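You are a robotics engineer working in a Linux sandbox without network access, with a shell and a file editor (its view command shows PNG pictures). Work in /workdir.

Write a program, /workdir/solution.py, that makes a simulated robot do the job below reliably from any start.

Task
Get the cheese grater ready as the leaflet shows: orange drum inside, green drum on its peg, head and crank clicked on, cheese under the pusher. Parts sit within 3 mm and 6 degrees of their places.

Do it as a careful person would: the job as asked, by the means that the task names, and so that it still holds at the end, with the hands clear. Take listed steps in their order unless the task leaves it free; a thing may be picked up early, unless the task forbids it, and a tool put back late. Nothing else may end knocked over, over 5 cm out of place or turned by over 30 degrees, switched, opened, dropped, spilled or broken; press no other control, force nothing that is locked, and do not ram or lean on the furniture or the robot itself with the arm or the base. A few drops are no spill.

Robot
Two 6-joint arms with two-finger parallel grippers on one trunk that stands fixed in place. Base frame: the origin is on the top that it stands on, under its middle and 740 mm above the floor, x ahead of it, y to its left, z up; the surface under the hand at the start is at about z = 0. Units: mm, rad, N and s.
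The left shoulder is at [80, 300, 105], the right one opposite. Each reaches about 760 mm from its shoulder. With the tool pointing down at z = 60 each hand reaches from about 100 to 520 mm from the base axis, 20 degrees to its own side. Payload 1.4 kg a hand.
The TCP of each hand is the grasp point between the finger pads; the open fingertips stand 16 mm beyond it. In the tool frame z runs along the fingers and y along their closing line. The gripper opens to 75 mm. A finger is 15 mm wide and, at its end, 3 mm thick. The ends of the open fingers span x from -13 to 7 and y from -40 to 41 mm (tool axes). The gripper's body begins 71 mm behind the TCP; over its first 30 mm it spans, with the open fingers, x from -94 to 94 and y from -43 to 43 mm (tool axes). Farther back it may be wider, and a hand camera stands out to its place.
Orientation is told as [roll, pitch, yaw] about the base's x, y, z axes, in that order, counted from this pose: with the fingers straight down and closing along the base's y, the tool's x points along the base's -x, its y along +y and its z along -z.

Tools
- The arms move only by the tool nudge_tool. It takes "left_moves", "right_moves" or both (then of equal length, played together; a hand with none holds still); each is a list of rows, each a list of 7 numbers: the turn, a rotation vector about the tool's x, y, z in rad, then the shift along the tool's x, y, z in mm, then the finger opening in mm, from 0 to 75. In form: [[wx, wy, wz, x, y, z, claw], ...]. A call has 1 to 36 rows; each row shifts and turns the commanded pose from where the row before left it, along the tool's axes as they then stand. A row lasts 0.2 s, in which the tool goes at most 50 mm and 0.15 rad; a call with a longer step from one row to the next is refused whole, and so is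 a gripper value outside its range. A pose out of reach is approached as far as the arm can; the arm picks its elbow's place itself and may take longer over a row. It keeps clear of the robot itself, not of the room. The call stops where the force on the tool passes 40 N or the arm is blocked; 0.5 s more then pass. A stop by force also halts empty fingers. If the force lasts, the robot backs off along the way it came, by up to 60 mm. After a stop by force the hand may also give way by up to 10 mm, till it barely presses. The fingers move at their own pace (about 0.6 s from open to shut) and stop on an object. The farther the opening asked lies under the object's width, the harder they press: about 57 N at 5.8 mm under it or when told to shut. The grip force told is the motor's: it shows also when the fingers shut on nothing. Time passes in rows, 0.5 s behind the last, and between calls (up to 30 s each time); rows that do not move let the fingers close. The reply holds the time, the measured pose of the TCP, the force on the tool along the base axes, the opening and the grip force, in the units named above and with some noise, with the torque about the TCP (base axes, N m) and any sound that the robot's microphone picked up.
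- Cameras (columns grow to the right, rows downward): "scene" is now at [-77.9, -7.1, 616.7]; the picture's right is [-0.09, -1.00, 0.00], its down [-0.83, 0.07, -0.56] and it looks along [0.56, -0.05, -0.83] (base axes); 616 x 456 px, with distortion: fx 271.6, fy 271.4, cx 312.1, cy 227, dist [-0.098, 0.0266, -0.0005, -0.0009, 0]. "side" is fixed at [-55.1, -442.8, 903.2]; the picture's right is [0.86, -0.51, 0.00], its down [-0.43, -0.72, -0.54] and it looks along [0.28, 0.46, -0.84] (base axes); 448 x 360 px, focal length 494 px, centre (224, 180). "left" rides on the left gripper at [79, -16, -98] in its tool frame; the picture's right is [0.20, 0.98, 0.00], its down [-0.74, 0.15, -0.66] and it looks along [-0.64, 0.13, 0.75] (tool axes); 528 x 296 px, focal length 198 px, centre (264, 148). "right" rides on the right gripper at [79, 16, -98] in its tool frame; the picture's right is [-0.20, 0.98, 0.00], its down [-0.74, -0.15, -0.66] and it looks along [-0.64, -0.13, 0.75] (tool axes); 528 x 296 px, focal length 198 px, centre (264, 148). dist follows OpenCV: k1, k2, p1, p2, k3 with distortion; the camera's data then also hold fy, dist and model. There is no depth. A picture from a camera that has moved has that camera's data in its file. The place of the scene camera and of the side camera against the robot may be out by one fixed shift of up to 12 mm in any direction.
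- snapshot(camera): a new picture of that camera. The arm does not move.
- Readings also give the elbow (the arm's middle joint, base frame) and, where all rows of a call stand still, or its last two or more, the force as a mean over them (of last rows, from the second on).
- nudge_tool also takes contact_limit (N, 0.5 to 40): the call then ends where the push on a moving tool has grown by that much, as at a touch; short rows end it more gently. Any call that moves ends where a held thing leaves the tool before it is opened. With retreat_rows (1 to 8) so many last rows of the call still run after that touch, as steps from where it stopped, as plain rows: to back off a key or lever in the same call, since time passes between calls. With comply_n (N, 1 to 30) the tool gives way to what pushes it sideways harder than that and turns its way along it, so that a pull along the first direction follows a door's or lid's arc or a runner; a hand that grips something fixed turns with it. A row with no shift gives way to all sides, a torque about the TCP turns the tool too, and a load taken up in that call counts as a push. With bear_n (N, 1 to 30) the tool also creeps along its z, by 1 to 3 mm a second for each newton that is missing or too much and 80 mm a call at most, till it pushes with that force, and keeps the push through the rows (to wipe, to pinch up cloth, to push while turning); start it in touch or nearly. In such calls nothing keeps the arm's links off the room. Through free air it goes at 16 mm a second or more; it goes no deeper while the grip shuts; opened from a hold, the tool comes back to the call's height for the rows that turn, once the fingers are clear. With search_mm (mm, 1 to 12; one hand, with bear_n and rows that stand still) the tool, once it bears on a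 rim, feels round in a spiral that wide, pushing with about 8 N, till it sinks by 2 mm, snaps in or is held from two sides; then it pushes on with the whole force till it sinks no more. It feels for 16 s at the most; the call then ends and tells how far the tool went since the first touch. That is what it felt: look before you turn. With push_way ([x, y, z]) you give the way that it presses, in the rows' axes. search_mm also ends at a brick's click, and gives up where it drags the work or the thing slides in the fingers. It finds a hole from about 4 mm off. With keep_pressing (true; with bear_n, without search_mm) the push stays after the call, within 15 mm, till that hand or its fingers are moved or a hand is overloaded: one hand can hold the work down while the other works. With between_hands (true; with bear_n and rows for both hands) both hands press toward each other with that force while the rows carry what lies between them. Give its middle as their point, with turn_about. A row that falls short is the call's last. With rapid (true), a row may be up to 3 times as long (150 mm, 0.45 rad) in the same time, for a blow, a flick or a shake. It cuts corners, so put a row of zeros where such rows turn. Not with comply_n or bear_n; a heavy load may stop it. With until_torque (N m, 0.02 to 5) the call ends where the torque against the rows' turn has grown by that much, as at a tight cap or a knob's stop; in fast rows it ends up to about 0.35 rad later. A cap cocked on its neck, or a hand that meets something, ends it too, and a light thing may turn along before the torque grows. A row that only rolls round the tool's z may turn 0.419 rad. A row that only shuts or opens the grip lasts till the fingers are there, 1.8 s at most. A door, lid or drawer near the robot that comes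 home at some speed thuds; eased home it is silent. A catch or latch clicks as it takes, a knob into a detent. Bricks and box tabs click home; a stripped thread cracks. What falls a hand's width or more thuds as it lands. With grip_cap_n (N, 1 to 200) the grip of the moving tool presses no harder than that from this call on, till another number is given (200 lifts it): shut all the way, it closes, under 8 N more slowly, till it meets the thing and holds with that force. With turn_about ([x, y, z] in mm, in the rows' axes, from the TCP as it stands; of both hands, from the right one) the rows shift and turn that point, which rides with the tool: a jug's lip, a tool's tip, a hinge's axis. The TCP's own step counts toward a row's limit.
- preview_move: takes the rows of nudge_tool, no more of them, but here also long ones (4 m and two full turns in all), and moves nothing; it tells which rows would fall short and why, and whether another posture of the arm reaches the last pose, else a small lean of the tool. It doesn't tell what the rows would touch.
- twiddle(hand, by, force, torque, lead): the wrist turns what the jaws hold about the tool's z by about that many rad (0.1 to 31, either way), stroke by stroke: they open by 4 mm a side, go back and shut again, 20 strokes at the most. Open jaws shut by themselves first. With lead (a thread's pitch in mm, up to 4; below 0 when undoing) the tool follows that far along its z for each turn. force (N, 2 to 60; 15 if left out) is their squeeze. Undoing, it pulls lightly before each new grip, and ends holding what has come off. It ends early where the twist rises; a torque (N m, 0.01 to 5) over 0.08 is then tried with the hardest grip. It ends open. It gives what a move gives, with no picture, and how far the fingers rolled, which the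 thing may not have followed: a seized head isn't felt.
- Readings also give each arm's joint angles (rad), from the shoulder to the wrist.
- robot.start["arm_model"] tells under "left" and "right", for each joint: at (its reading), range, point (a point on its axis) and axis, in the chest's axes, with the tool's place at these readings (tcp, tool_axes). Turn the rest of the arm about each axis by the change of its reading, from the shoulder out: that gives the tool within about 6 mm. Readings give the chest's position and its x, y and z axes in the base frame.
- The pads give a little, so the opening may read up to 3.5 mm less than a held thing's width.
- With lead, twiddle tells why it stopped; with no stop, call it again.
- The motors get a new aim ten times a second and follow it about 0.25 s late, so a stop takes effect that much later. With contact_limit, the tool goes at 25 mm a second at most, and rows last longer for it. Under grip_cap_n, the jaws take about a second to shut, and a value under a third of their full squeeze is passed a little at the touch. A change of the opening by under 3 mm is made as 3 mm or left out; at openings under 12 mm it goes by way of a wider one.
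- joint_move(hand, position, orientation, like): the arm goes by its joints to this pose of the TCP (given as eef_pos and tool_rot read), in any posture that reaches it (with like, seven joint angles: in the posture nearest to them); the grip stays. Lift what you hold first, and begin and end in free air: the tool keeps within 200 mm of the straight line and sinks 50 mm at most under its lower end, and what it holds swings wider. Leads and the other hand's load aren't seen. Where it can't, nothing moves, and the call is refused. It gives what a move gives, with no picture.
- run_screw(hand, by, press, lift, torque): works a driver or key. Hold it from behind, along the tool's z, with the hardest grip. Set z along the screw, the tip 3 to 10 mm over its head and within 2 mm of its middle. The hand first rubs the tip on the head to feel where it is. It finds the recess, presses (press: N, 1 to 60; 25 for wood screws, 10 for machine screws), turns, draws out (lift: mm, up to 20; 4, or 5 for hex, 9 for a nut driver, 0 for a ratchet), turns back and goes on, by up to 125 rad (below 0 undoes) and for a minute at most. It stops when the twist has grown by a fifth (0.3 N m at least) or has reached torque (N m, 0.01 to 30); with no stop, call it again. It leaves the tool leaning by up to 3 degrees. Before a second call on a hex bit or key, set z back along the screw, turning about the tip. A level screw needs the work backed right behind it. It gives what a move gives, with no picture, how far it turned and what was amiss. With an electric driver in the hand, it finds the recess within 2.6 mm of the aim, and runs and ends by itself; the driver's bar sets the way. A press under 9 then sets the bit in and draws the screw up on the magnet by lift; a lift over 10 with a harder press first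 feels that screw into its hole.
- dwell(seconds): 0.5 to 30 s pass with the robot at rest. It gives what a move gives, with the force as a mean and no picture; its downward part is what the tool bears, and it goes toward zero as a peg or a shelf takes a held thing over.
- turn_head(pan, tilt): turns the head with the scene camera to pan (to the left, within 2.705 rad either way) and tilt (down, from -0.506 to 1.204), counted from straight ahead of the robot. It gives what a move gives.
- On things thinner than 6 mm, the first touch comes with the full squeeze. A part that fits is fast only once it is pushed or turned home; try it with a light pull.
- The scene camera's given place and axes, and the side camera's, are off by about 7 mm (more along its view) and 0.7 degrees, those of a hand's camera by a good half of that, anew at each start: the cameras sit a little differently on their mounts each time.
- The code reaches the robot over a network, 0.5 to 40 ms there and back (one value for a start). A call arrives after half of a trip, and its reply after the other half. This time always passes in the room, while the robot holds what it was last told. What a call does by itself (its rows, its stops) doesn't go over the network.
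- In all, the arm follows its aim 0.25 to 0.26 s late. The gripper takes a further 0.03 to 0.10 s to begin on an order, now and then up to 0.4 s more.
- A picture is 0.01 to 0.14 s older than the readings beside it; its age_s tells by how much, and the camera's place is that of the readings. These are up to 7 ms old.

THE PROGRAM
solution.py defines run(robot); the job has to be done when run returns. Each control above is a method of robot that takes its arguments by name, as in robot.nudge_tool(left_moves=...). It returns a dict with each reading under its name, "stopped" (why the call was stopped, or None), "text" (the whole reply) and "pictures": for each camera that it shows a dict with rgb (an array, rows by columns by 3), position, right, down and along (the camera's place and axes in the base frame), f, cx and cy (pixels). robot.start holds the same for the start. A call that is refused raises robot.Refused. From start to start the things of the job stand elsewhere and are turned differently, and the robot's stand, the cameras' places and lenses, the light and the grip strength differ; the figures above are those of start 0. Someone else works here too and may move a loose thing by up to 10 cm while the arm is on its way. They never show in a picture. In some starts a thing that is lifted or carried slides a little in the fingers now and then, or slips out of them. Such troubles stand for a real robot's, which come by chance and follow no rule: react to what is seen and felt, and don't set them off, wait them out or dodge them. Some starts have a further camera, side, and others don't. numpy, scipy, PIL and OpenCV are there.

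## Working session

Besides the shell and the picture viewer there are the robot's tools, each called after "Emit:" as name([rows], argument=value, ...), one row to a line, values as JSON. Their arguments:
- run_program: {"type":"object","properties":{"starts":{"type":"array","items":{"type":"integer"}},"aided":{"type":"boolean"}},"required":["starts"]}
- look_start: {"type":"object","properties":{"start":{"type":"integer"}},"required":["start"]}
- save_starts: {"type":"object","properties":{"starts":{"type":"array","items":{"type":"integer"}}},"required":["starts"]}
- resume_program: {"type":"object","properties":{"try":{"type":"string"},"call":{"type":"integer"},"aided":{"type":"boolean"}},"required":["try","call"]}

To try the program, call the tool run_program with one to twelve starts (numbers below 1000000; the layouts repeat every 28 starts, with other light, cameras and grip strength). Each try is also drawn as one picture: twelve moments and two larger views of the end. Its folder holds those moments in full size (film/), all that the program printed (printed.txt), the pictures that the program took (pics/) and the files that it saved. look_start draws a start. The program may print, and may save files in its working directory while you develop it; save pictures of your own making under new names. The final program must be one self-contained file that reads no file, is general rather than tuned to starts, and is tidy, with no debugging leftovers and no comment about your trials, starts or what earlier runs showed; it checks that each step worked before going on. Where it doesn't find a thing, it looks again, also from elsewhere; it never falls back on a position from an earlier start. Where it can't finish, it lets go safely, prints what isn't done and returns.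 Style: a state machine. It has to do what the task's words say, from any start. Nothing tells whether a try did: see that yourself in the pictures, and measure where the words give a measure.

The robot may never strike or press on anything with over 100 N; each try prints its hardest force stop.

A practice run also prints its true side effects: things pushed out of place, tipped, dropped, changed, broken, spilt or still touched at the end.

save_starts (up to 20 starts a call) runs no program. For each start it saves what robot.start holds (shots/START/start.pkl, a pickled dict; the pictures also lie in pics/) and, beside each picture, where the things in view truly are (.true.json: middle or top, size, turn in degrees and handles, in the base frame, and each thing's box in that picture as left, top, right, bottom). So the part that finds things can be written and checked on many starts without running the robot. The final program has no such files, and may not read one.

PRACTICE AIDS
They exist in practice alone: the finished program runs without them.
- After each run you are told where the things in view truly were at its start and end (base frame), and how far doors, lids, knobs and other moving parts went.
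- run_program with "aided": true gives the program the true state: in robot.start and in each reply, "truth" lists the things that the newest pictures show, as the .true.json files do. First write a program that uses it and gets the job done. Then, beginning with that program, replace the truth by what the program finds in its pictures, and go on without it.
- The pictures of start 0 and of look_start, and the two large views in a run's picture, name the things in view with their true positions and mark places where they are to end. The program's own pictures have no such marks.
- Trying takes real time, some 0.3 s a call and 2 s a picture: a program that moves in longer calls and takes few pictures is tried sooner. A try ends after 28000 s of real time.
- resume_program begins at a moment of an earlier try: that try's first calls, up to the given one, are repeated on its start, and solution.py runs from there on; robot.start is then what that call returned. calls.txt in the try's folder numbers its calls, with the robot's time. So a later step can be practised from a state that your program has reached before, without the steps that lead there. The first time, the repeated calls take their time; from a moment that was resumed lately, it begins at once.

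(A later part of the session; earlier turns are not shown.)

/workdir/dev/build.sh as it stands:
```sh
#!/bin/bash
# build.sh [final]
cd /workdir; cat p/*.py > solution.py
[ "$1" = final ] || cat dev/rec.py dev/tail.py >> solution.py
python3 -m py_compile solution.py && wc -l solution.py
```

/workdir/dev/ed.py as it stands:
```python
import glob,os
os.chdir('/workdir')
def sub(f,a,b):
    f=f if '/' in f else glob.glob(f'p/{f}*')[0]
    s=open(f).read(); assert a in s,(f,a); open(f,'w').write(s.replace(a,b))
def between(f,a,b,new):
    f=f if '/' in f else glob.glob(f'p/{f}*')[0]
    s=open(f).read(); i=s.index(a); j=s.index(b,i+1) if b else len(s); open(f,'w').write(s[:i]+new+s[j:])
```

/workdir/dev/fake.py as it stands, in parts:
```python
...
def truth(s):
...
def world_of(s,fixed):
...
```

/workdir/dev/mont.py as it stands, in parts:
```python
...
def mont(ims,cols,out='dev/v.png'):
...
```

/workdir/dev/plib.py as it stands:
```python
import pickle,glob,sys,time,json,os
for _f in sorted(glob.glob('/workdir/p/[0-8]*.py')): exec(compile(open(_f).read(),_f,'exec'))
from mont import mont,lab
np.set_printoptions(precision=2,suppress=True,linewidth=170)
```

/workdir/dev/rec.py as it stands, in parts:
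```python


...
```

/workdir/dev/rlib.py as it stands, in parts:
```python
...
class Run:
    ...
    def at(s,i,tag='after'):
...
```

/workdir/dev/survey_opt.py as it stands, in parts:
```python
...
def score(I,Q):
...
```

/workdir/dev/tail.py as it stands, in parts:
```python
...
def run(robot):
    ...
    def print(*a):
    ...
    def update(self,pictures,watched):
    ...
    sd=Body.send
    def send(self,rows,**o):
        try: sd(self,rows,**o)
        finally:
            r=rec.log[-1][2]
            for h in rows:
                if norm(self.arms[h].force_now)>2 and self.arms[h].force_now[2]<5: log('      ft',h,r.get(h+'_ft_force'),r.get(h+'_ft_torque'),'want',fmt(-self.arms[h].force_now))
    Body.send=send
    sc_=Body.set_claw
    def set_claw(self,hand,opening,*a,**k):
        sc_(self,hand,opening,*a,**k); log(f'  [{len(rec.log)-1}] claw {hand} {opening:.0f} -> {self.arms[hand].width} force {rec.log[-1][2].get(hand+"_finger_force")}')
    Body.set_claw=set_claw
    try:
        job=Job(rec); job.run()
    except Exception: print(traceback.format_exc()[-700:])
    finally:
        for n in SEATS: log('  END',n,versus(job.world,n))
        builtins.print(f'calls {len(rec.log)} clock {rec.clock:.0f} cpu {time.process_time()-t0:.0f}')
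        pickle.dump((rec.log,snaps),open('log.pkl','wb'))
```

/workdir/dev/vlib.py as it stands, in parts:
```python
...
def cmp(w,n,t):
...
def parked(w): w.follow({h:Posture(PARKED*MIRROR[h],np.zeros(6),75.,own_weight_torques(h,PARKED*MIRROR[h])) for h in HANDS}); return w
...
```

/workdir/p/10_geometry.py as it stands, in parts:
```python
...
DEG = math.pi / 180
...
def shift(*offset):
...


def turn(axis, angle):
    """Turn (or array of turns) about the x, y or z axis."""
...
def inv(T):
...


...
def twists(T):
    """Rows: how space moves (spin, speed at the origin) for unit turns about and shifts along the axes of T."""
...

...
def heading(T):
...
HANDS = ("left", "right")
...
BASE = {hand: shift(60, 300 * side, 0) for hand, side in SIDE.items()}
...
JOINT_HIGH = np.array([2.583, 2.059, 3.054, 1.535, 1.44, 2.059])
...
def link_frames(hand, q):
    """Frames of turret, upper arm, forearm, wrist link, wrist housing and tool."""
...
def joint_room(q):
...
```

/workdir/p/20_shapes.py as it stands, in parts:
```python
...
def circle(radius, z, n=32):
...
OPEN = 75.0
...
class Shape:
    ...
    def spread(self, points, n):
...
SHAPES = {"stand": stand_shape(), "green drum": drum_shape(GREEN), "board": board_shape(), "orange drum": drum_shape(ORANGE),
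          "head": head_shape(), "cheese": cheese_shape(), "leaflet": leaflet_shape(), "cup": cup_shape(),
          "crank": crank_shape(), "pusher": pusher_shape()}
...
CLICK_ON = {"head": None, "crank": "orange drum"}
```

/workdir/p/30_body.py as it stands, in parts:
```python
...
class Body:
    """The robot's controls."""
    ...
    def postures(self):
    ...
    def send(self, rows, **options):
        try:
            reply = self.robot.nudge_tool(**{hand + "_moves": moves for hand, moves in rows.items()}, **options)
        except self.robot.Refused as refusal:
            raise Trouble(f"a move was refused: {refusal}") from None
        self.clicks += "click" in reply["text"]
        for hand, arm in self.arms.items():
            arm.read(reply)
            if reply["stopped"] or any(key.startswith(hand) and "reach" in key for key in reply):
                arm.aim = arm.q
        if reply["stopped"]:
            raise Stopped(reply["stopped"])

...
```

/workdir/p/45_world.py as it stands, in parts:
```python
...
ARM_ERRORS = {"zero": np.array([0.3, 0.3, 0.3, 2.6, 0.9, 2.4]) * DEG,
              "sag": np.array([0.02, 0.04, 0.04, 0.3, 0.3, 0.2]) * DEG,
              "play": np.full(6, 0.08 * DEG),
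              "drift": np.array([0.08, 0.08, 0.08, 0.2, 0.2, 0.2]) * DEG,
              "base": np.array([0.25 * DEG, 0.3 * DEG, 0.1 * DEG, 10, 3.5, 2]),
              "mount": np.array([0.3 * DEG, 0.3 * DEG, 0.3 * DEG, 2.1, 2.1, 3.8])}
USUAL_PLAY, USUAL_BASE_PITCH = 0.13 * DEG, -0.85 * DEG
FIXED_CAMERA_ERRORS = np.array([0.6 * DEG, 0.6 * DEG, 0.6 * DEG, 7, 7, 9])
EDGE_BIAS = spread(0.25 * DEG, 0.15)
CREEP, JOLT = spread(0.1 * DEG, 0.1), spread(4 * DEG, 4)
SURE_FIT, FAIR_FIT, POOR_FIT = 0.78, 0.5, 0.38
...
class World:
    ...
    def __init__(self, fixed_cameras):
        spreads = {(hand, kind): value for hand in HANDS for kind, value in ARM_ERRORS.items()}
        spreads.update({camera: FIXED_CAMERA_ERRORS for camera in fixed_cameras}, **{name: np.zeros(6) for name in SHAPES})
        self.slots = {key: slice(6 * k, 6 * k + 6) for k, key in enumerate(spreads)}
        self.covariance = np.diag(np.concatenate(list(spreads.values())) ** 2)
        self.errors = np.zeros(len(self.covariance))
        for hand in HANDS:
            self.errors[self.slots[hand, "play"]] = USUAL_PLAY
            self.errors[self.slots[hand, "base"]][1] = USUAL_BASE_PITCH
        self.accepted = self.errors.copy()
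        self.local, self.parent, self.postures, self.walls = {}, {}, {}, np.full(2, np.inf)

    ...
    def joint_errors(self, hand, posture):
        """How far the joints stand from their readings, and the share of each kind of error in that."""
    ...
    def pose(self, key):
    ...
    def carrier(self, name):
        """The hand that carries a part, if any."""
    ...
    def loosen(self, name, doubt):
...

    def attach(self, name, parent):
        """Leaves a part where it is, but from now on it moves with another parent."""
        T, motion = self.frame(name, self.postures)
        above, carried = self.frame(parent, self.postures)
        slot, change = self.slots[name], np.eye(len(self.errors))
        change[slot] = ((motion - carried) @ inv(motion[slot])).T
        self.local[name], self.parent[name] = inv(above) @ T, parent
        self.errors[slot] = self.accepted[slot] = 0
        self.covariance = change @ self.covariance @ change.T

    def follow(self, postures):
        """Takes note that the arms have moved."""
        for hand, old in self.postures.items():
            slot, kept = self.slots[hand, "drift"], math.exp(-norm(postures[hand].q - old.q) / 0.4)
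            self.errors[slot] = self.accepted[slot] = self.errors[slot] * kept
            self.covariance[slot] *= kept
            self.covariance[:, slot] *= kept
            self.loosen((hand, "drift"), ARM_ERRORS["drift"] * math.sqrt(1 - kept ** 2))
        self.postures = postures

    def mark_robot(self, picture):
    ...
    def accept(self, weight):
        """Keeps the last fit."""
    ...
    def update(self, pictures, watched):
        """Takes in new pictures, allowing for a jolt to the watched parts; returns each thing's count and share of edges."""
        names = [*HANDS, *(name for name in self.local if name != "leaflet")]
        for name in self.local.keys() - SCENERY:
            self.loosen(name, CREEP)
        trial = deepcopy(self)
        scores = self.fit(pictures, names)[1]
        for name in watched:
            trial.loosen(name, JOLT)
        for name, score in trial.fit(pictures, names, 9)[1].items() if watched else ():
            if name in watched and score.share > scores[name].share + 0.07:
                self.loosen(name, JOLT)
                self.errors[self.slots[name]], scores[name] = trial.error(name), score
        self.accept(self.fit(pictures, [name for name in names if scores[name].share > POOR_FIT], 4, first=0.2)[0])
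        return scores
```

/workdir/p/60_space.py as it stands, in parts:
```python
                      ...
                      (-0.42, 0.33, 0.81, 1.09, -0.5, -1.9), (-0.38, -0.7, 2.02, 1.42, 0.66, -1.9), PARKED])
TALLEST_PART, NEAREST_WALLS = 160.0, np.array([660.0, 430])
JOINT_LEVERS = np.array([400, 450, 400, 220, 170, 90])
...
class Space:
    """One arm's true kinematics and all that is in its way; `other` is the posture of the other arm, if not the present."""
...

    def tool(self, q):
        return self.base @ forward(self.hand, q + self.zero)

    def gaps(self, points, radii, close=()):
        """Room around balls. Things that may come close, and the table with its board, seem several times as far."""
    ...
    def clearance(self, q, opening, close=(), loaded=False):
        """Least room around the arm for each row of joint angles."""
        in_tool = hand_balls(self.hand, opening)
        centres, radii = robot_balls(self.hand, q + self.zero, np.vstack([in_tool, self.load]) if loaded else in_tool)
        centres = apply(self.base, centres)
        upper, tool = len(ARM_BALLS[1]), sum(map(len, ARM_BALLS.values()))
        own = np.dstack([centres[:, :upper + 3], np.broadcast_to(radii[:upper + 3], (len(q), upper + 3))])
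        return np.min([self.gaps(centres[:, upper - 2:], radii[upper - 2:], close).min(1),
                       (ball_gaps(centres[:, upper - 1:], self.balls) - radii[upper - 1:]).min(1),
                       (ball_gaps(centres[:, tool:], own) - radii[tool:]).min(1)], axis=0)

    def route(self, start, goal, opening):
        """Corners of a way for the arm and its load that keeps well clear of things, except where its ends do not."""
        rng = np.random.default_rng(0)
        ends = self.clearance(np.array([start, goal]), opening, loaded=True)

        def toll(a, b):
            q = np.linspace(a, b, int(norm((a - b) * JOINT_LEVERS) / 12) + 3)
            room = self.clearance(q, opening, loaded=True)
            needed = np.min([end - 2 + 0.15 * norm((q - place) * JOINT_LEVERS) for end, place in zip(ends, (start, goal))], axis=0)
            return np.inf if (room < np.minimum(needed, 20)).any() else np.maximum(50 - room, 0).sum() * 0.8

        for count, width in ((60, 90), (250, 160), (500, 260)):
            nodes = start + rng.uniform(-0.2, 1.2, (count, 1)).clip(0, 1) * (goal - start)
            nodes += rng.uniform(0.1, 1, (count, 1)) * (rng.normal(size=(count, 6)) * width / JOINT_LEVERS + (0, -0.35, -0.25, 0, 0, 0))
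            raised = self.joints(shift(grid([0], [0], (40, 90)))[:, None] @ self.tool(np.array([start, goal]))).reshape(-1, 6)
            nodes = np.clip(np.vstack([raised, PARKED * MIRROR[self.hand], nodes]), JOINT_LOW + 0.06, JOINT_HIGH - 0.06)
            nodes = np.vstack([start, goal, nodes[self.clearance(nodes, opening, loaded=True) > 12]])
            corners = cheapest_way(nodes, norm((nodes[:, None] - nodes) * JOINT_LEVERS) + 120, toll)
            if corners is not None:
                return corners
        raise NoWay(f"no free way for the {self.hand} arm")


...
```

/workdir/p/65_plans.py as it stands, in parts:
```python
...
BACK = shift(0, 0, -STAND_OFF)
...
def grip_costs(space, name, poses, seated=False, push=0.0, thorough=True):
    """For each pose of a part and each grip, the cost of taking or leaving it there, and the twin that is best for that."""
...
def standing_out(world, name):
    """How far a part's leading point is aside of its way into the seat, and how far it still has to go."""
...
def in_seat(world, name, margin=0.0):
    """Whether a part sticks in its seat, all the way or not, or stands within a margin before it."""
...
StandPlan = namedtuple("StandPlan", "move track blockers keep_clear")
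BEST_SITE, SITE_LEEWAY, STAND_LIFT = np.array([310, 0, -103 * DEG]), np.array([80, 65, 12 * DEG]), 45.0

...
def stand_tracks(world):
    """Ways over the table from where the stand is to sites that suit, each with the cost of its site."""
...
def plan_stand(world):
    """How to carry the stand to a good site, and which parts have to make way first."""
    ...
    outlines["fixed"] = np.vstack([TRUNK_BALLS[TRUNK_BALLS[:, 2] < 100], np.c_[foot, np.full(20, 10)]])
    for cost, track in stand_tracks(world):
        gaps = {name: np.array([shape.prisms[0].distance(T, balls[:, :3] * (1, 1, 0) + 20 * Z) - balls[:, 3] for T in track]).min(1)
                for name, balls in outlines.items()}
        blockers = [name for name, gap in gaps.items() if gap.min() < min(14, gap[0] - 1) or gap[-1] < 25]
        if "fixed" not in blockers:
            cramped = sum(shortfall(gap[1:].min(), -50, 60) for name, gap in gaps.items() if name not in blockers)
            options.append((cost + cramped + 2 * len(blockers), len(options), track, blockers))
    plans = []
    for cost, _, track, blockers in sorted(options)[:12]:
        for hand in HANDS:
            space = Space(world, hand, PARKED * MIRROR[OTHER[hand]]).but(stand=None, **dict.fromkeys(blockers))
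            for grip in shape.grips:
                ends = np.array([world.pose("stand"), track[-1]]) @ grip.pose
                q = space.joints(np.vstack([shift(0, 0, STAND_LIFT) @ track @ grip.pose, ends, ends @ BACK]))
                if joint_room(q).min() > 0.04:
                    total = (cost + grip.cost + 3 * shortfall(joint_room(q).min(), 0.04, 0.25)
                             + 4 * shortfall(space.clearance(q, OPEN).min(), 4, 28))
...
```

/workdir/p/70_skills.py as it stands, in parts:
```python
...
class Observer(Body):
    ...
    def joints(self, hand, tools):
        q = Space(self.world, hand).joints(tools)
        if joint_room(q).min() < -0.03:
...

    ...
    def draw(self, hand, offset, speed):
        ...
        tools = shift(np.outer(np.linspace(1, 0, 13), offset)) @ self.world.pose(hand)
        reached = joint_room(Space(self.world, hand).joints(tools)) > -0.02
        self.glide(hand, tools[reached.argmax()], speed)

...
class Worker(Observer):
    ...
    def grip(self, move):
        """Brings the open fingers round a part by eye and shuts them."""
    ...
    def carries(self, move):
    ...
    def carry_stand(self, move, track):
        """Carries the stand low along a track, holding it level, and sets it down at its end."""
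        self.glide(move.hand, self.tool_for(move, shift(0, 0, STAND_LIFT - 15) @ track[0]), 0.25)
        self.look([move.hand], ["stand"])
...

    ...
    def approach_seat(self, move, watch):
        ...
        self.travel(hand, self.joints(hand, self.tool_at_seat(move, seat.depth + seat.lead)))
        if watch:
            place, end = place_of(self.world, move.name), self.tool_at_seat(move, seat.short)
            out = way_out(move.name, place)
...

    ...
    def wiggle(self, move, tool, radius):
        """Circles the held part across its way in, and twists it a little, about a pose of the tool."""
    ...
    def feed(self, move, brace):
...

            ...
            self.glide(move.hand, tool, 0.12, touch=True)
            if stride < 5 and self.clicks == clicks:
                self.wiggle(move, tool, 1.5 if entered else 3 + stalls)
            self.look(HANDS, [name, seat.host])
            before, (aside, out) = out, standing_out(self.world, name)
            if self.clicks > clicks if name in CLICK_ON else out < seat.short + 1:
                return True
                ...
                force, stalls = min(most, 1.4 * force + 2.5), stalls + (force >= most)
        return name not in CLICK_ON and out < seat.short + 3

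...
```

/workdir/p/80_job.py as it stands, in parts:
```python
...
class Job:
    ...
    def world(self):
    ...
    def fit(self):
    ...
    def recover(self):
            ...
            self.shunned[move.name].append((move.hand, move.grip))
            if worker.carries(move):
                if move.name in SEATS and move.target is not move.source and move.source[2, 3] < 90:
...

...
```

View /workdir/dev/v.png

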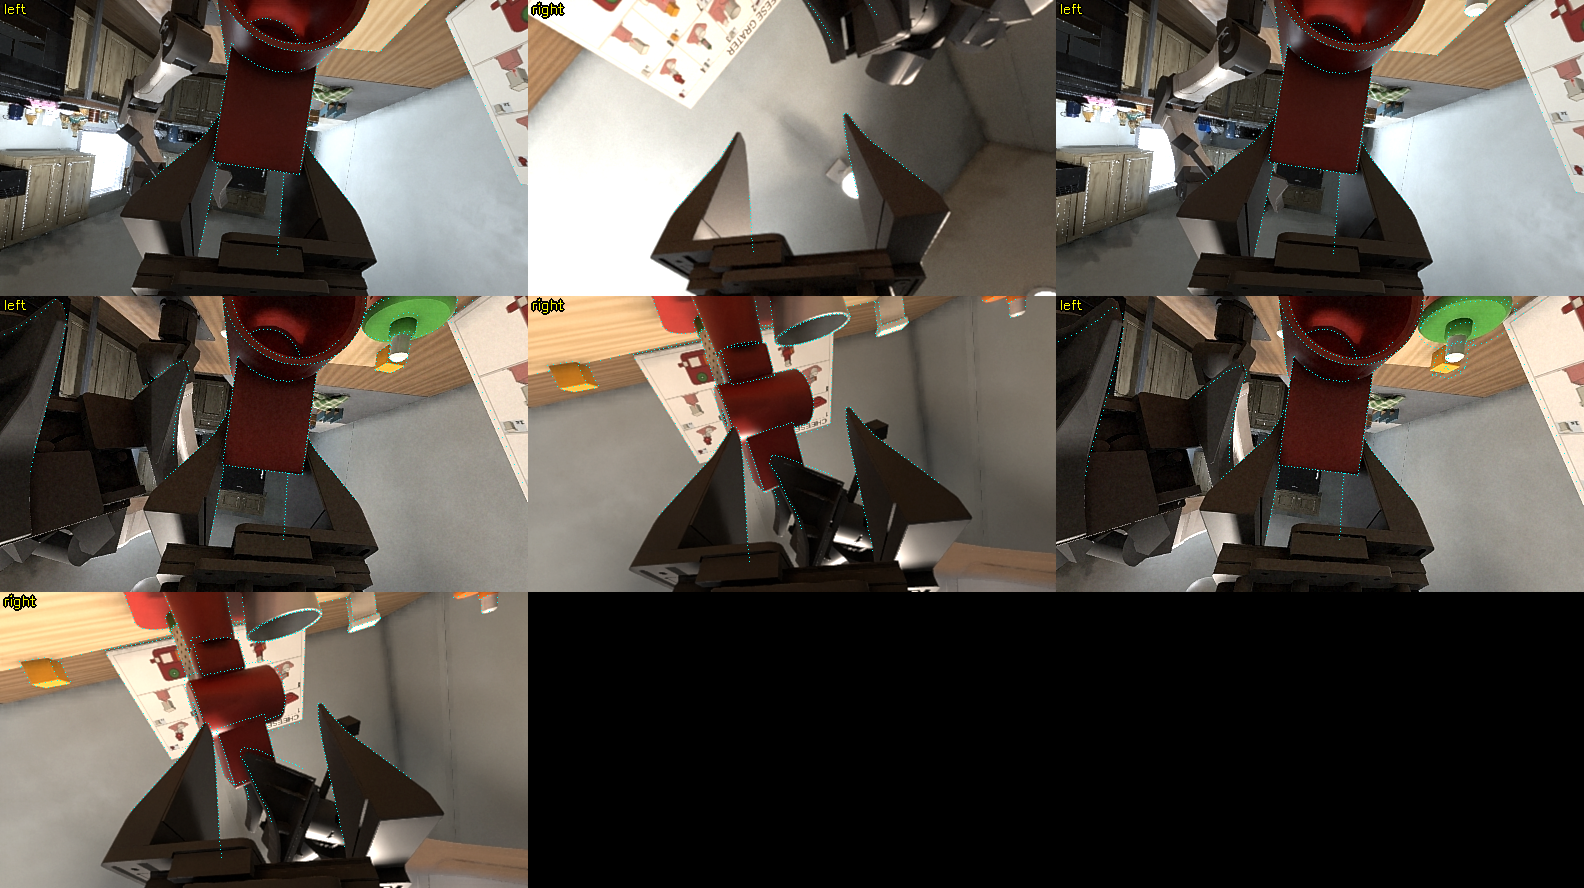

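```bash
cd /workdir/dev; python3 - <<'E'
from ed import *
sub('30','''self.clicks += "click" in reply["text"]''','''self.clicks += any(sound in str(reply.get("heard")) for sound in ("snap", "click"))''')
sub('60','''        return np.min([self.gaps(centres''','''        wrist = link_frames(self.hand, q * (0, 1, 1, 1, 1, 1))[4][:, 0, 3] - BASE[self.hand][0, 3]
        return np.min([wrist - LEAST_WRIST_REACH, self.gaps(centres''')
sub('60','TALLEST_PART, NEAREST_WALLS = 160.0, np.array([660.0, 430])','TALLEST_PART, NEAREST_WALLS, LEAST_WRIST_REACH = 160.0, np.array([660.0, 430]), 40.0')
sub('45','''    def attach(self''','''    def shake(self, name, doubt, slip):
        """Allows for a part having moved and, if it is held, having slid and swivelled between the fingers."""
        self.loosen(name, doubt)
        if self.parent[name] in HANDS:
            own = twists(self.pose(name) @ shift(SHAPES[name].mesh.centre))
            ways = slip * SLIP[:, None] * twists(self.pose(self.parent[name])) @ inv(own)
            self.covariance[self.slots[name], self.slots[name]] += ways.T @ ways

    def attach(self''')
sub('45','CREEP, JOLT = spread(0.1 * DEG, 0.1), spread(4 * DEG, 4)','CREEP, JOLT, SLIP = spread(0.1 * DEG, 0.1), spread(4 * DEG, 4), np.array([0, 1.5 * DEG, 0, 1, 0, 1])')
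sub('45','self.loosen(name, CREEP)','self.shake(name, CREEP, 0.3)')
sub('45','trial.loosen(name, JOLT)','trial.shake(name, JOLT, 4)')
sub('45','self.loosen(name, JOLT)','self.shake(name, JOLT, 4)')
sub('45','scores[name].share + 0.07:','scores[name].share + 0.8 / math.sqrt(score.count + 1):')
sub('70','''            if stride < 5 and self.clicks == clicks:
                self.wiggle(move, tool, 1.5 if entered else 3 + stalls)
''','''            if stride < 5 and self.clicks == clicks:
                self.wiggle(move, tool, 1.5 if entered else 3 + stalls)
            self.world.shake(name, CREEP, force / 10)
''')
sub('70','if self.clicks > clicks if name in CLICK_ON else out < seat.short + 1:','if self.clicks > clicks or name not in CLICK_ON and out < seat.short + 1:')
sub('70','return name not in CLICK_ON and out < seat.short + 3','return out < seat.short + 3')
sub('70','''        if watch:
''','''        self.world.shake(move.name, CREEP, 1)
        if watch:
''')
sub('80','''            if worker.carries(move):''','''            if worker.carries(move) and not (move.seated and in_seat(self.world, move.name) and standing_out(self.world, move.name)[1] < 4):''')
E
cat > t5.py <<'E'
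from rlib import *
for run,st,i in ((19,10,210),(19,5,180),(19,10,206)):
    R=Run(run,st); w,P=R.at(i,'before'); tr=R.truth(i)
    print(w.update(P,R.watched)['head'],standing_out(w,'head'),cmp(w,'head',tr['head']))
E
python3 t5.py
cat > t6.py <<'E'
from fake import *
for s in (1,9,11,4):
    w=parked(world_of(s,['scene']))
    print(s,{n:(w.pose(n)[:2,3].round().tolist(),round(heading(w.pose(n))/DEG)) for n in w.local})
    print(' tracks',len(list(stand_tracks(w))))
E
python3 t6.py
```

```text
Score(count=np.float64(439.0), share=np.float64(0.6996330398697037)) (array([-2.86,  0.62,  0.01]), np.float64(-4.632017773239047)) [ 2.09  0.16 -3.78 -0.94  0.77]
Score(count=np.float64(508.0), share=np.float64(0.758659556130452)) (array([ 1.09, -0.98, -0.01]), np.float64(42.61840990440589)) [ 0.53  4.22  2.32  0.63 -1.48]
Score(count=np.float64(449.0), share=np.float64(0.7846456855404219)) (array([-0.49,  0.11,  0.  ]), np.float64(0.2584871444424937)) [ 3.58  0.24  1.07 -0.72  0.15]
1 {'stand': ([220.0, 24.0], 105), 'cup': ([401.0, 155.0], 55), 'orange drum': ([196.0, 387.0], -73), 'green drum': ([417.0, 39.0], 0), 'cheese': ([175.0, -226.0], -67), 'pusher': ([390.0, 395.0], -21), 'head': ([225.0, 230.0], -49), 'crank': ([447.0, -297.0], 79), 'board': ([326.0, 48.0], -88), 'leaflet': ([615.0, 40.0], -89)}
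 tracks 141
9 {'stand': ([204.0, -89.0], -4), 'cup': ([401.0, 147.0], -90), 'orange drum': ([336.0, 461.0], -11), 'green drum': ([373.0, -205.0], -26), 'cheese': ([413.0, -322.0], 63), 'pusher': ([159.0, 242.0], -153), 'head': ([271.0, 154.0], -90), 'crank': ([272.0, -335.0], -118), 'board': ([331.0, -43.0], -90), 'leaflet': ([589.0, 21.0], -92)}
 tracks 153
11 {'stand': ([310.0, -123.0], 89), 'cup': ([405.0, 65.0], -90), 'orange drum': ([240.0, 204.0], 173), 'green drum': ([354.0, -281.0], -146), 'cheese': ([315.0, -369.0], 116), 'pusher': ([392.0, 208.0], 170), 'head': ([253.0, 51.0], -123), 'crank': ([283.0, -489.0], 30), 'board': ([335.0, -125.0], -90), 'leaflet': ([611.0, -77.0], -88)}
 tracks 153
4 {'stand': ([181.0, -105.0], 106), 'cup': ([399.0, 62.0], 98), 'orange drum': ([256.0, 217.0], -72), 'green drum': ([352.0, -311.0], 144), 'cheese': ([354.0, -470.0], 16), 'pusher': ([435.0, 225.0], 169), 'head': ([218.0, 73.0], -90), 'crank': ([267.0, -433.0], -81), 'board': ([329.0, -123.0], -88), 'leaflet': ([604.0, -139.0], -92)}
 tracks 144
```

```bash
cd /workdir/dev; python3 rlib.py 19 10 206:head:100 210:head:100; cp v.png v1.png; python3 rlib.py 19 5 180:head:100; python3 -c "
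import cv2,numpy as np
a,b=cv2.imread('v1.png'),cv2.imread('v.png'); b=np.pad(b,((0,0),(0,a.shape[1]-b.shape[1]),(0,0))); cv2.imwrite('v.png',np.vstack([a,b]))"
```

```text
(no output)
```

View /workdir/dev/v.png

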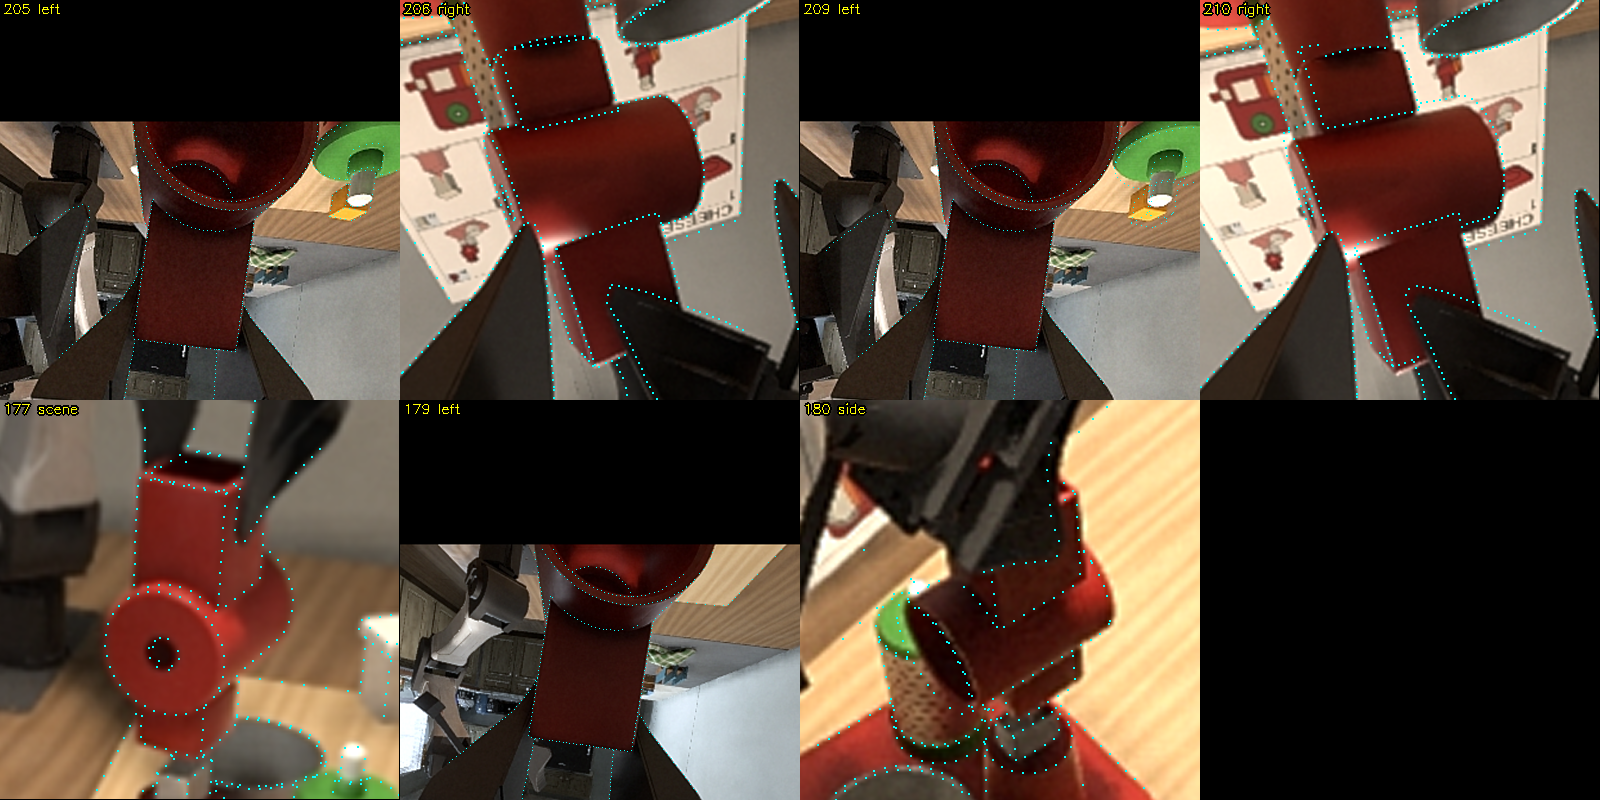

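```bash
cd /workdir/dev; cat > t7.py <<'E'
from rlib import *
from multiprocessing import Pool
def one(a):
    R=Run(*a); out=[]
    idx=[x[1] for x in R.snaps if x[0].startswith('before') and x[1]<{10:235,5:172,3:240,7:250}[a[1]] or (a[0]==18 and x[0].startswith('before'))]
    for i in idx:
        w,P=R.at(i,'before')
        if len(P)>4: continue
        for h in HANDS: w.loosen((h,'drift'),np.array([.05,.05,.05,1.2,1.2,1.2])*DEG)
        names=[*HANDS,*(n for n in w.local if n!='leaflet')]
        w.accept(w.fit(P,names,10)[0])
        for h in HANDS:
            sd=np.sqrt(np.diag(w.covariance)[w.slots[h,'drift']])/DEG
            po=P[0].postures[h]; out.append((i,h=='left',*(w.joint_errors(h,po)[0]/DEG),*sd,*po.torque,*po.way,*po.q))
    return np.array(out)
A=[(19,10),(19,3),(19,7),(18,5)]
res=Pool(2).map(one,A); pickle.dump(res,open('t7.pkl','wb'))
ims=[]
for a,D in zip(A,res):
  for h in (1,0):
    for j in (3,4,5):
        d=D[(D[:,1]==h)&(D[:,8+j]<.5)]; im=np.full((220,260,3),255,np.uint8); m=np.median(d[:,2+j])
        for k in range(-3,4): cv2.line(im,(130+k*40,0),(130+k*40,220),(220,220,220) if k else (120,120,120)); cv2.line(im,(0,110+k*50),(260,110+k*50),(220,220,220))
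        for r in d: cv2.circle(im,(int(130+40*r[14+j]),int(110-50*(r[2+j]-m))),2,(255,0,0) if r[20+j]>0 else (0,0,255),-1)
        ims.append(lab(im,f'{a} {"RL"[h]} j{j+1} {m:.1f}'))
mont(ims,6,'v.png')
E
OMP_NUM_THREADS=1 python3 t7.py
```

```text
(no output)
```

View /workdir/dev/v.png

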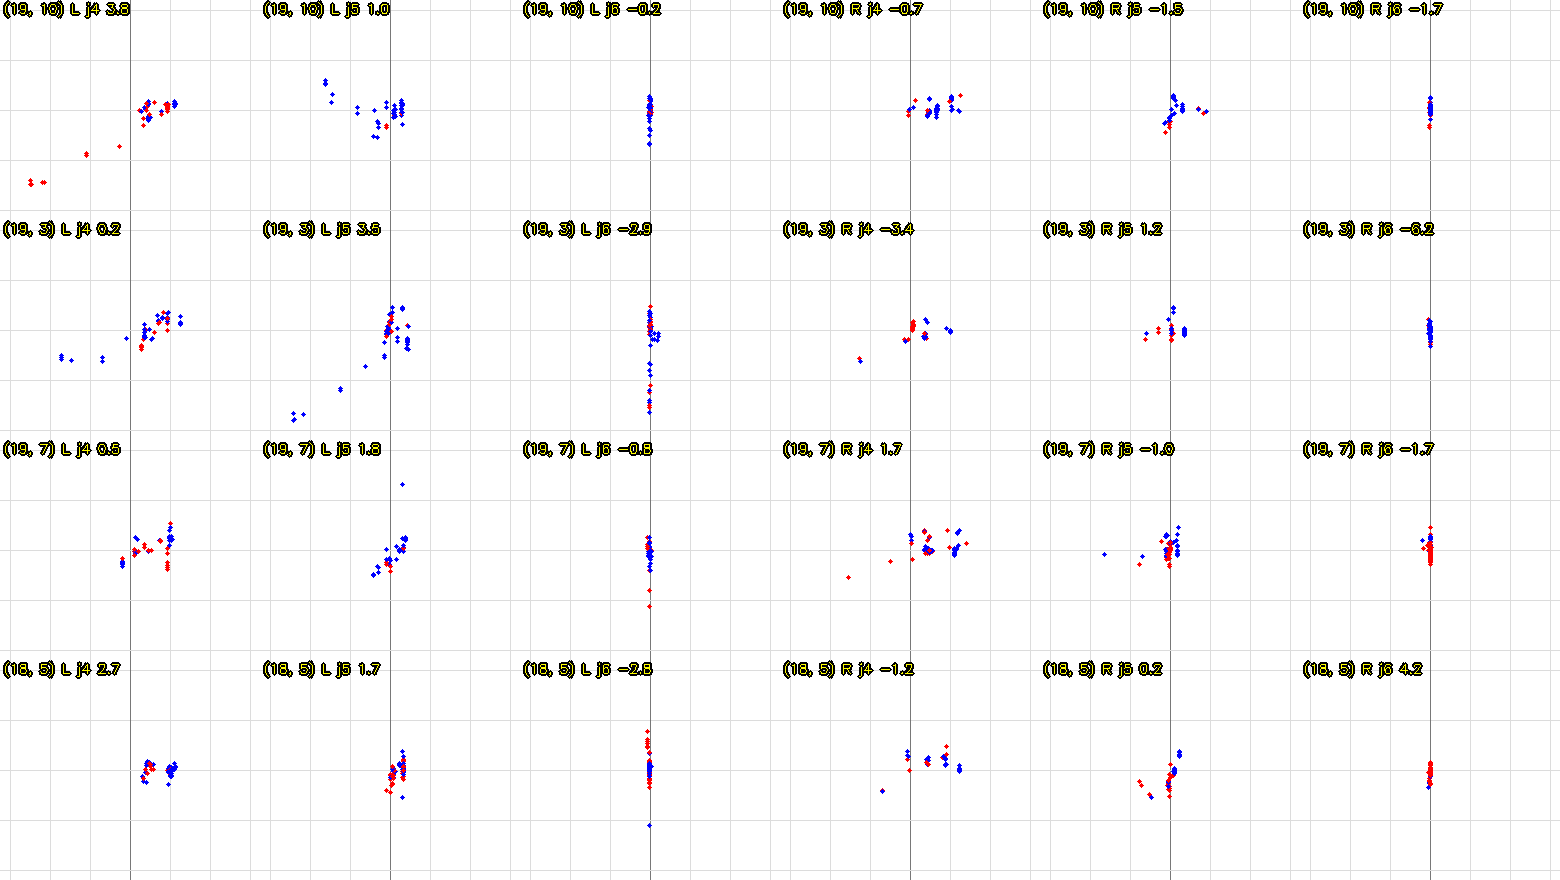

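```bash
cd /workdir/dev; python3 - <<'E'
from ed import *
sub('45','USUAL_PLAY, USUAL_BASE_PITCH = 0.13 * DEG, -0.85 * DEG','USUAL_ERRORS = {"sag": np.array([0, 0, 0, 0.2, 0.2, 0.2]) * DEG, "play": 0.13 * DEG, "base": (0, -0.85 * DEG, 0, 0, 0, 0)}')
sub('45','''            self.errors[self.slots[hand, "play"]] = USUAL_PLAY
            self.errors[self.slots[hand, "base"]][1] = USUAL_BASE_PITCH
''','''            for kind, value in USUAL_ERRORS.items():
                self.errors[self.slots[hand, kind]] = value
''')
sub('45','''math.sqrt(1 - kept ** 2))
''','''math.sqrt(1 - kept ** 2))
            self.loosen((hand, "drift"), ARM_ERRORS["sag"] * (postures[hand].torque - old.torque) * kept)
''')
sub('45','''        for name in watched:
            trial.shake(name, JOLT, 4)
''','''        for name in watched:
            trial.jolt(name)
''')
sub('45','self.shake(name, JOLT, 4)','self.jolt(name)')
sub('45','''    def attach(self''','''    def jolt(self, name):
        self.shake(name, JOLT, 4)
        if self.carrier(name):
            self.loosen((self.carrier(name), "drift"), 3 * ARM_ERRORS["drift"])

    def attach(self''')
sub('dev/tail.py',"    sc_=Body.set_claw","""    events=[]; depth=[0]
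    def ev(name):
        f=getattr(World,name)
        def g(self,*a):
            if not depth[0] and name!='update' and snaps and self is job.world: events.append((len(snaps),name,({h:tuple(p) for h,p in a[0].items()},) if name=='follow' else a))
            depth[0]+=1
            try: return f(self,*a)
            finally: depth[0]-=1
        setattr(World,name,g)
    for n in ('follow','attach','loosen','shake','update','put','forget'): ev(n)
    sc_=Body.set_claw""")
sub('dev/tail.py',"pickle.dump((rec.log,snaps),open('log.pkl','wb'))","pickle.dump((rec.log,snaps),open('log.pkl','wb')); pickle.dump(events,open('events.pkl','wb'))")
E
cat > t6.py <<'E'
from fake import *
import inspect
src=inspect.getsource(plan_stand).replace('''                if joint_room(q).min() > 0.04:''','''                L.append((round(cost,1),hand,round(joint_room(q).min(),2),round(float(space.clearance(q,OPEN).min())),int(space.clearance(q,OPEN).argmin()),round(grip.cost,1),track[-1][:2,3].round().tolist(),blockers))
                if joint_room(q).min() > 0.04:''').replace("    plans = []","    plans = []; print(len(options))")
exec(src)
print(len(SHAPES['stand'].grips))
for s in (1,9,11):
    w=parked(world_of(s,['scene'])); L=[]
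    try: plan_stand(w)
    except NoWay: pass
    for l in sorted(L,key=lambda l:-min(l[2]*100,l[3]))[:4]: print(s,*l)
E
python3 t6.py
```

```text
24
141
1 2.3 right -0.01 31 21 0.4 [310.0, 0.0] ['green drum']
1 2.3 right -0.01 31 21 0.4 [310.0, -26.0] ['green drum']
1 2.4 right -0.01 31 21 0.4 [310.0, -26.0] ['green drum']
1 2.4 right -0.01 31 21 0.4 [326.0, -26.0] ['green drum']
148
9 0.8 right 0.03 37 22 0.4 [310.0, -26.0] []
9 0.9 right 0.03 37 22 0.4 [310.0, -26.0] []
9 2.3 right 0.03 38 22 0.4 [310.0, -26.0] ['head']
9 0.8 right 0.02 37 22 0.0 [310.0, -26.0] []
153
11 4.3 right -0.02 35 21 0.4 [326.0, -26.0] ['cup', 'head']
11 4.3 right -0.03 35 22 1.2 [326.0, -26.0] ['cup', 'head']
11 4.3 right -0.03 34 21 0.0 [326.0, -26.0] ['cup', 'head']
11 4.5 right -0.03 35 22 0.4 [342.0, -26.0] ['cup', 'head']
```

```bash
cd /workdir/dev; python3 - <<'E'
from ed import *
sub('60','''    def tool(self, q):''','''    def joints_leaning(self, tools):
        """Joint angles for tool poses, with the tool leaning outward a little where the wrist cannot bend far enough."""
        q = self.joints(tools)
        pivot = shift(tools[..., :3, 3]) @ turn("z", q[..., 0])
        return self.joints(pivot @ turn("y", np.clip(1.6 * (JOINT_HIGH[3] - 0.045 - q[..., 3]), -0.2, 0)) @ inv(pivot) @ tools)

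    def tool(self, q):''')
sub('60','raised = self.joints(','raised = self.joints_leaning(')
sub('70','q = Space(self.world, hand).joints(tools)','q = Space(self.world, hand).joints_leaning(tools)')
sub('70','joint_room(Space(self.world, hand).joints(tools))','joint_room(Space(self.world, hand).joints_leaning(tools))')
sub('65','''                q = space.joints(np.vstack([shift(0, 0, STAND_LIFT) @ track @ grip.pose, ends, ends @ BACK]))
''','''                q = np.vstack([space.joints(ends), space.joints(shift(0, 0, STAND_LIFT) @ track @ grip.pose),
                               space.joints_leaning(ends @ BACK)])
''')
sub('65','np.array([80, 65, 12 * DEG]), 45.0','np.array([80, 65, 12 * DEG]), 30.0')
sub('70','STAND_LIFT - 15','STAND_LIFT')
E
cat > t6.py <<'E'
from fake import *
for s in (1,9,11,4):
    w=parked(world_of(s,['scene'])); p=plan_stand(w); print(s,p.move.hand,p.move.cost,p.blockers)
for h in HANDS:
    sp=Space(w,h); print(h,grip_costs(sp,'head',w.pose('head')[None])[0].min(),grip_costs(sp,'head',w.pose('head')[None],thorough=False)[0].min(), sp.zero)
E
python3 t6.py; ./build.sh
```

```text
1 right 4.637596124947039 ['green drum']
9 right 3.5992364578777334 []
11 right 7.290845847186263 ['cup', 'head']
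4 right 5.692893592116304 ['cup', 'head']
left 0.11101393472543725 0.11101393472543725 [-0.   -0.    0.01  0.04 -0.03  0.  ]
right 0.0959132271025118 0.0959132271025118 [-0.   -0.   -0.01  0.02  0.01  0.07]
2008 solution.py
```

Emit:
run_program(starts=[10,5,3,7], aided=true)

```text
start 10: the program ran to its end; ended at 1183 s after 616 calls; force stops 0; side effects: none; picture: runs/020_start10/film.png
truly, at the start (base frame, mm): grater stand middle [230.0, -100.0, 66.0], turned -121.0 degrees; catch cup middle [379.0, 119.0, 41.0], turned -88.0 degrees; coarse drum middle [221.0, 212.0, 73.0], turned -171.0 degrees; fine drum middle [423.0, -249.0, 73.0], turned 41.0 degrees; cheddar cube middle [462.0, -346.0, 30.0], turned 171.0 degrees; food pusher middle [436.0, 241.0, 44.0], turned -64.0 degrees; grater head middle [181.0, 117.0, 83.0], turned 92.0 degrees; grater crank middle [183.0, -302.0, 35.0], turned 11.0 degrees; short beech board middle [315.0, -74.0, 6.0], turned -88.0 degrees; cheese grater leaflet middle [598.0, -55.0, 133.0], turned -91.0 degrees
truly, at the end (base frame, mm): grater stand middle [322.0, 41.0, 66.0], turned -108.0 degrees; catch cup middle [304.0, 97.0, 59.0], turned -118.0 degrees; coarse drum middle [279.0, 22.0, 155.0], turned 164.0 degrees; fine drum middle [361.0, -8.0, 91.0], turned 64.0 degrees; cheddar cube middle [462.0, -346.0, 30.0], turned 171.0 degrees; food pusher middle [360.0, 236.0, 44.0], turned -65.0 degrees; grater head middle [279.0, 22.0, 168.0], turned -107.0 degrees; grater crank middle [262.0, -46.0, 126.0], turned -30.0 degrees; short beech board middle [316.0, -74.0, 6.0], turned -88.0 degrees
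take: stopped in row 8 (left hand): the held thing left the tool; the commanded pose is now the measured one
release: the orange drum is not where it was
fit: the head is not where it was
survey: not found: crank, head, orange drum, stand
Not done: cup, green drum, head, orange drum, crank, cheese, pusher
calls 617 clock 1183 cpu 163

start 5: the program ran to its end; ended at 1195 s after 746 calls; force stops 0; side effects: none; picture: runs/020_start5/film.png
truly, at the start (base frame, mm): grater stand middle [206.0, -83.0, 64.0], turned 0.0 degrees; catch cup middle [383.0, 127.0, 41.0], turned -89.0 degrees; coarse drum middle [199.0, 221.0, 73.0], turned -74.0 degrees; fine drum middle [351.0, -219.0, 73.0], turned 89.0 degrees; cheddar cube middle [254.0, -398.0, 30.0], turned 25.0 degrees; food pusher middle [343.0, 272.0, 44.0], turned 32.0 degrees; grater head middle [277.0, 80.0, 83.0], turned -86.0 degrees; grater crank middle [192.0, -257.0, 35.0], turned -9.0 degrees; short beech board middle [317.0, -64.0, 6.0], turned -89.0 degrees; cheese grater leaflet middle [602.0, -88.0, 133.0], turned -87.0 degrees
truly, at the end (base frame, mm): grater stand middle [297.0, -30.0, 66.0], turned -101.0 degrees; catch cup middle [272.0, 23.0, 59.0], turned -100.0 degrees; coarse drum middle [256.0, -59.0, 156.0], turned 168.0 degrees; fine drum middle [343.0, -74.0, 91.0], turned 120.0 degrees; cheddar cube middle [254.0, -401.0, 30.0], turned 25.0 degrees; food pusher middle [343.0, 270.0, 44.0], turned 32.0 degrees; grater head middle [256.0, -58.0, 169.0], turned -101.0 degrees; grater crank middle [260.0, -255.0, 35.0], turned -30.0 degrees; short beech board middle [317.0, -67.0, 6.0], turned -89.0 degrees
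fit: the orange drum does not go home
take: the fingers missed the crank
take: the fingers missed the crank
take: the fingers missed the crank
Not done: crank, cheese, pusher
calls 747 clock 1195 cpu 147

start 3: the program ran to its end; ended at 1279 s after 792 calls; force stops 0; side effects: none; picture: runs/020_start3/film.png
truly, at the start (base frame, mm): grater stand middle [213.0, -110.0, 64.0], turned 13.0 degrees; catch cup middle [390.0, 63.0, 41.0], turned -91.0 degrees; coarse drum middle [221.0, 231.0, 73.0], turned 161.0 degrees; fine drum middle [353.0, -297.0, 73.0], turned 94.0 degrees; cheddar cube middle [217.0, -353.0, 30.0], turned -90.0 degrees; food pusher middle [428.0, 158.0, 44.0], turned 177.0 degrees; grater head middle [234.0, 84.0, 83.0], turned -14.0 degrees; grater crank middle [239.0, -458.0, 35.0], turned 0.0 degrees; short beech board middle [316.0, -125.0, 6.0], turned -91.0 degrees; cheese grater leaflet middle [593.0, -135.0, 133.0], turned -93.0 degrees
truly, at the end (base frame, mm): grater stand middle [319.0, -6.0, 66.0], turned -104.0 degrees; catch cup middle [297.0, 49.0, 59.0], turned -85.0 degrees; coarse drum middle [276.0, -32.0, 155.0], turned -15.0 degrees; fine drum middle [361.0, -53.0, 91.0], turned 124.0 degrees; cheddar cube middle [273.0, -41.0, 200.0], turned -152.0 degrees; food pusher middle [275.0, -38.0, 250.0], turned -102.0 degrees; grater head middle [277.0, -31.0, 168.0], turned -103.0 degrees; grater crank middle [261.0, -99.0, 123.0], turned 118.0 degrees; short beech board middle [316.0, -126.0, 6.0], turned -91.0 degrees
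take: the cheese is not where it was
fit: the cheese does not go home
The grater is ready.
calls 793 clock 1279 cpu 142

start 7: the program ran to its end; ended at 1064 s after 580 calls; force stops 0; side effects: none; picture: runs/020_start7/film.png
truly, at the start (base frame, mm): grater stand middle [152.0, -135.0, 63.0], turned 3.0 degrees; catch cup middle [372.0, -53.0, 41.0], turned -13.0 degrees; coarse drum middle [158.0, 209.0, 73.0], turned 91.0 degrees; fine drum middle [355.0, -192.0, 73.0], turned 54.0 degrees; cheddar cube middle [250.0, -264.0, 30.0], turned 33.0 degrees; food pusher middle [246.0, 46.0, 44.0], turned 3.0 degrees; grater head middle [152.0, 113.0, 83.0], turned 73.0 degrees; grater crank middle [160.0, -384.0, 35.0], turned 19.0 degrees; short beech board middle [279.0, -89.0, 6.0], turned -88.0 degrees; cheese grater leaflet middle [567.0, -84.0, 133.0], turned -89.0 degrees
truly, at the end (base frame, mm): grater stand middle [333.0, 120.0, 66.0], turned -98.0 degrees; catch cup middle [305.0, 173.0, 59.0], turned -2.0 degrees; coarse drum middle [293.0, 93.0, 155.0], turned -7.0 degrees; fine drum middle [380.0, 77.0, 91.0], turned 89.0 degrees; cheddar cube middle [250.0, -265.0, 30.0], turned 33.0 degrees; food pusher middle [351.0, 313.0, 32.0], turned -1.0 degrees; grater head middle [293.0, 93.0, 168.0], turned -97.0 degrees; grater crank middle [283.0, 24.0, 124.0], turned 173.0 degrees; short beech board middle [279.0, -89.0, 6.0], turned -88.0 degrees
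set_aside: a pose is out of the right arm's reach
take: stopped in row 6 (right hand): the held thing left the tool; the commanded pose is now the measured one
take: the fingers missed the crank
fit: the head is not where it was
Not done: orange drum, cheese, pusher
calls 581 clock 1064 cpu 142
```

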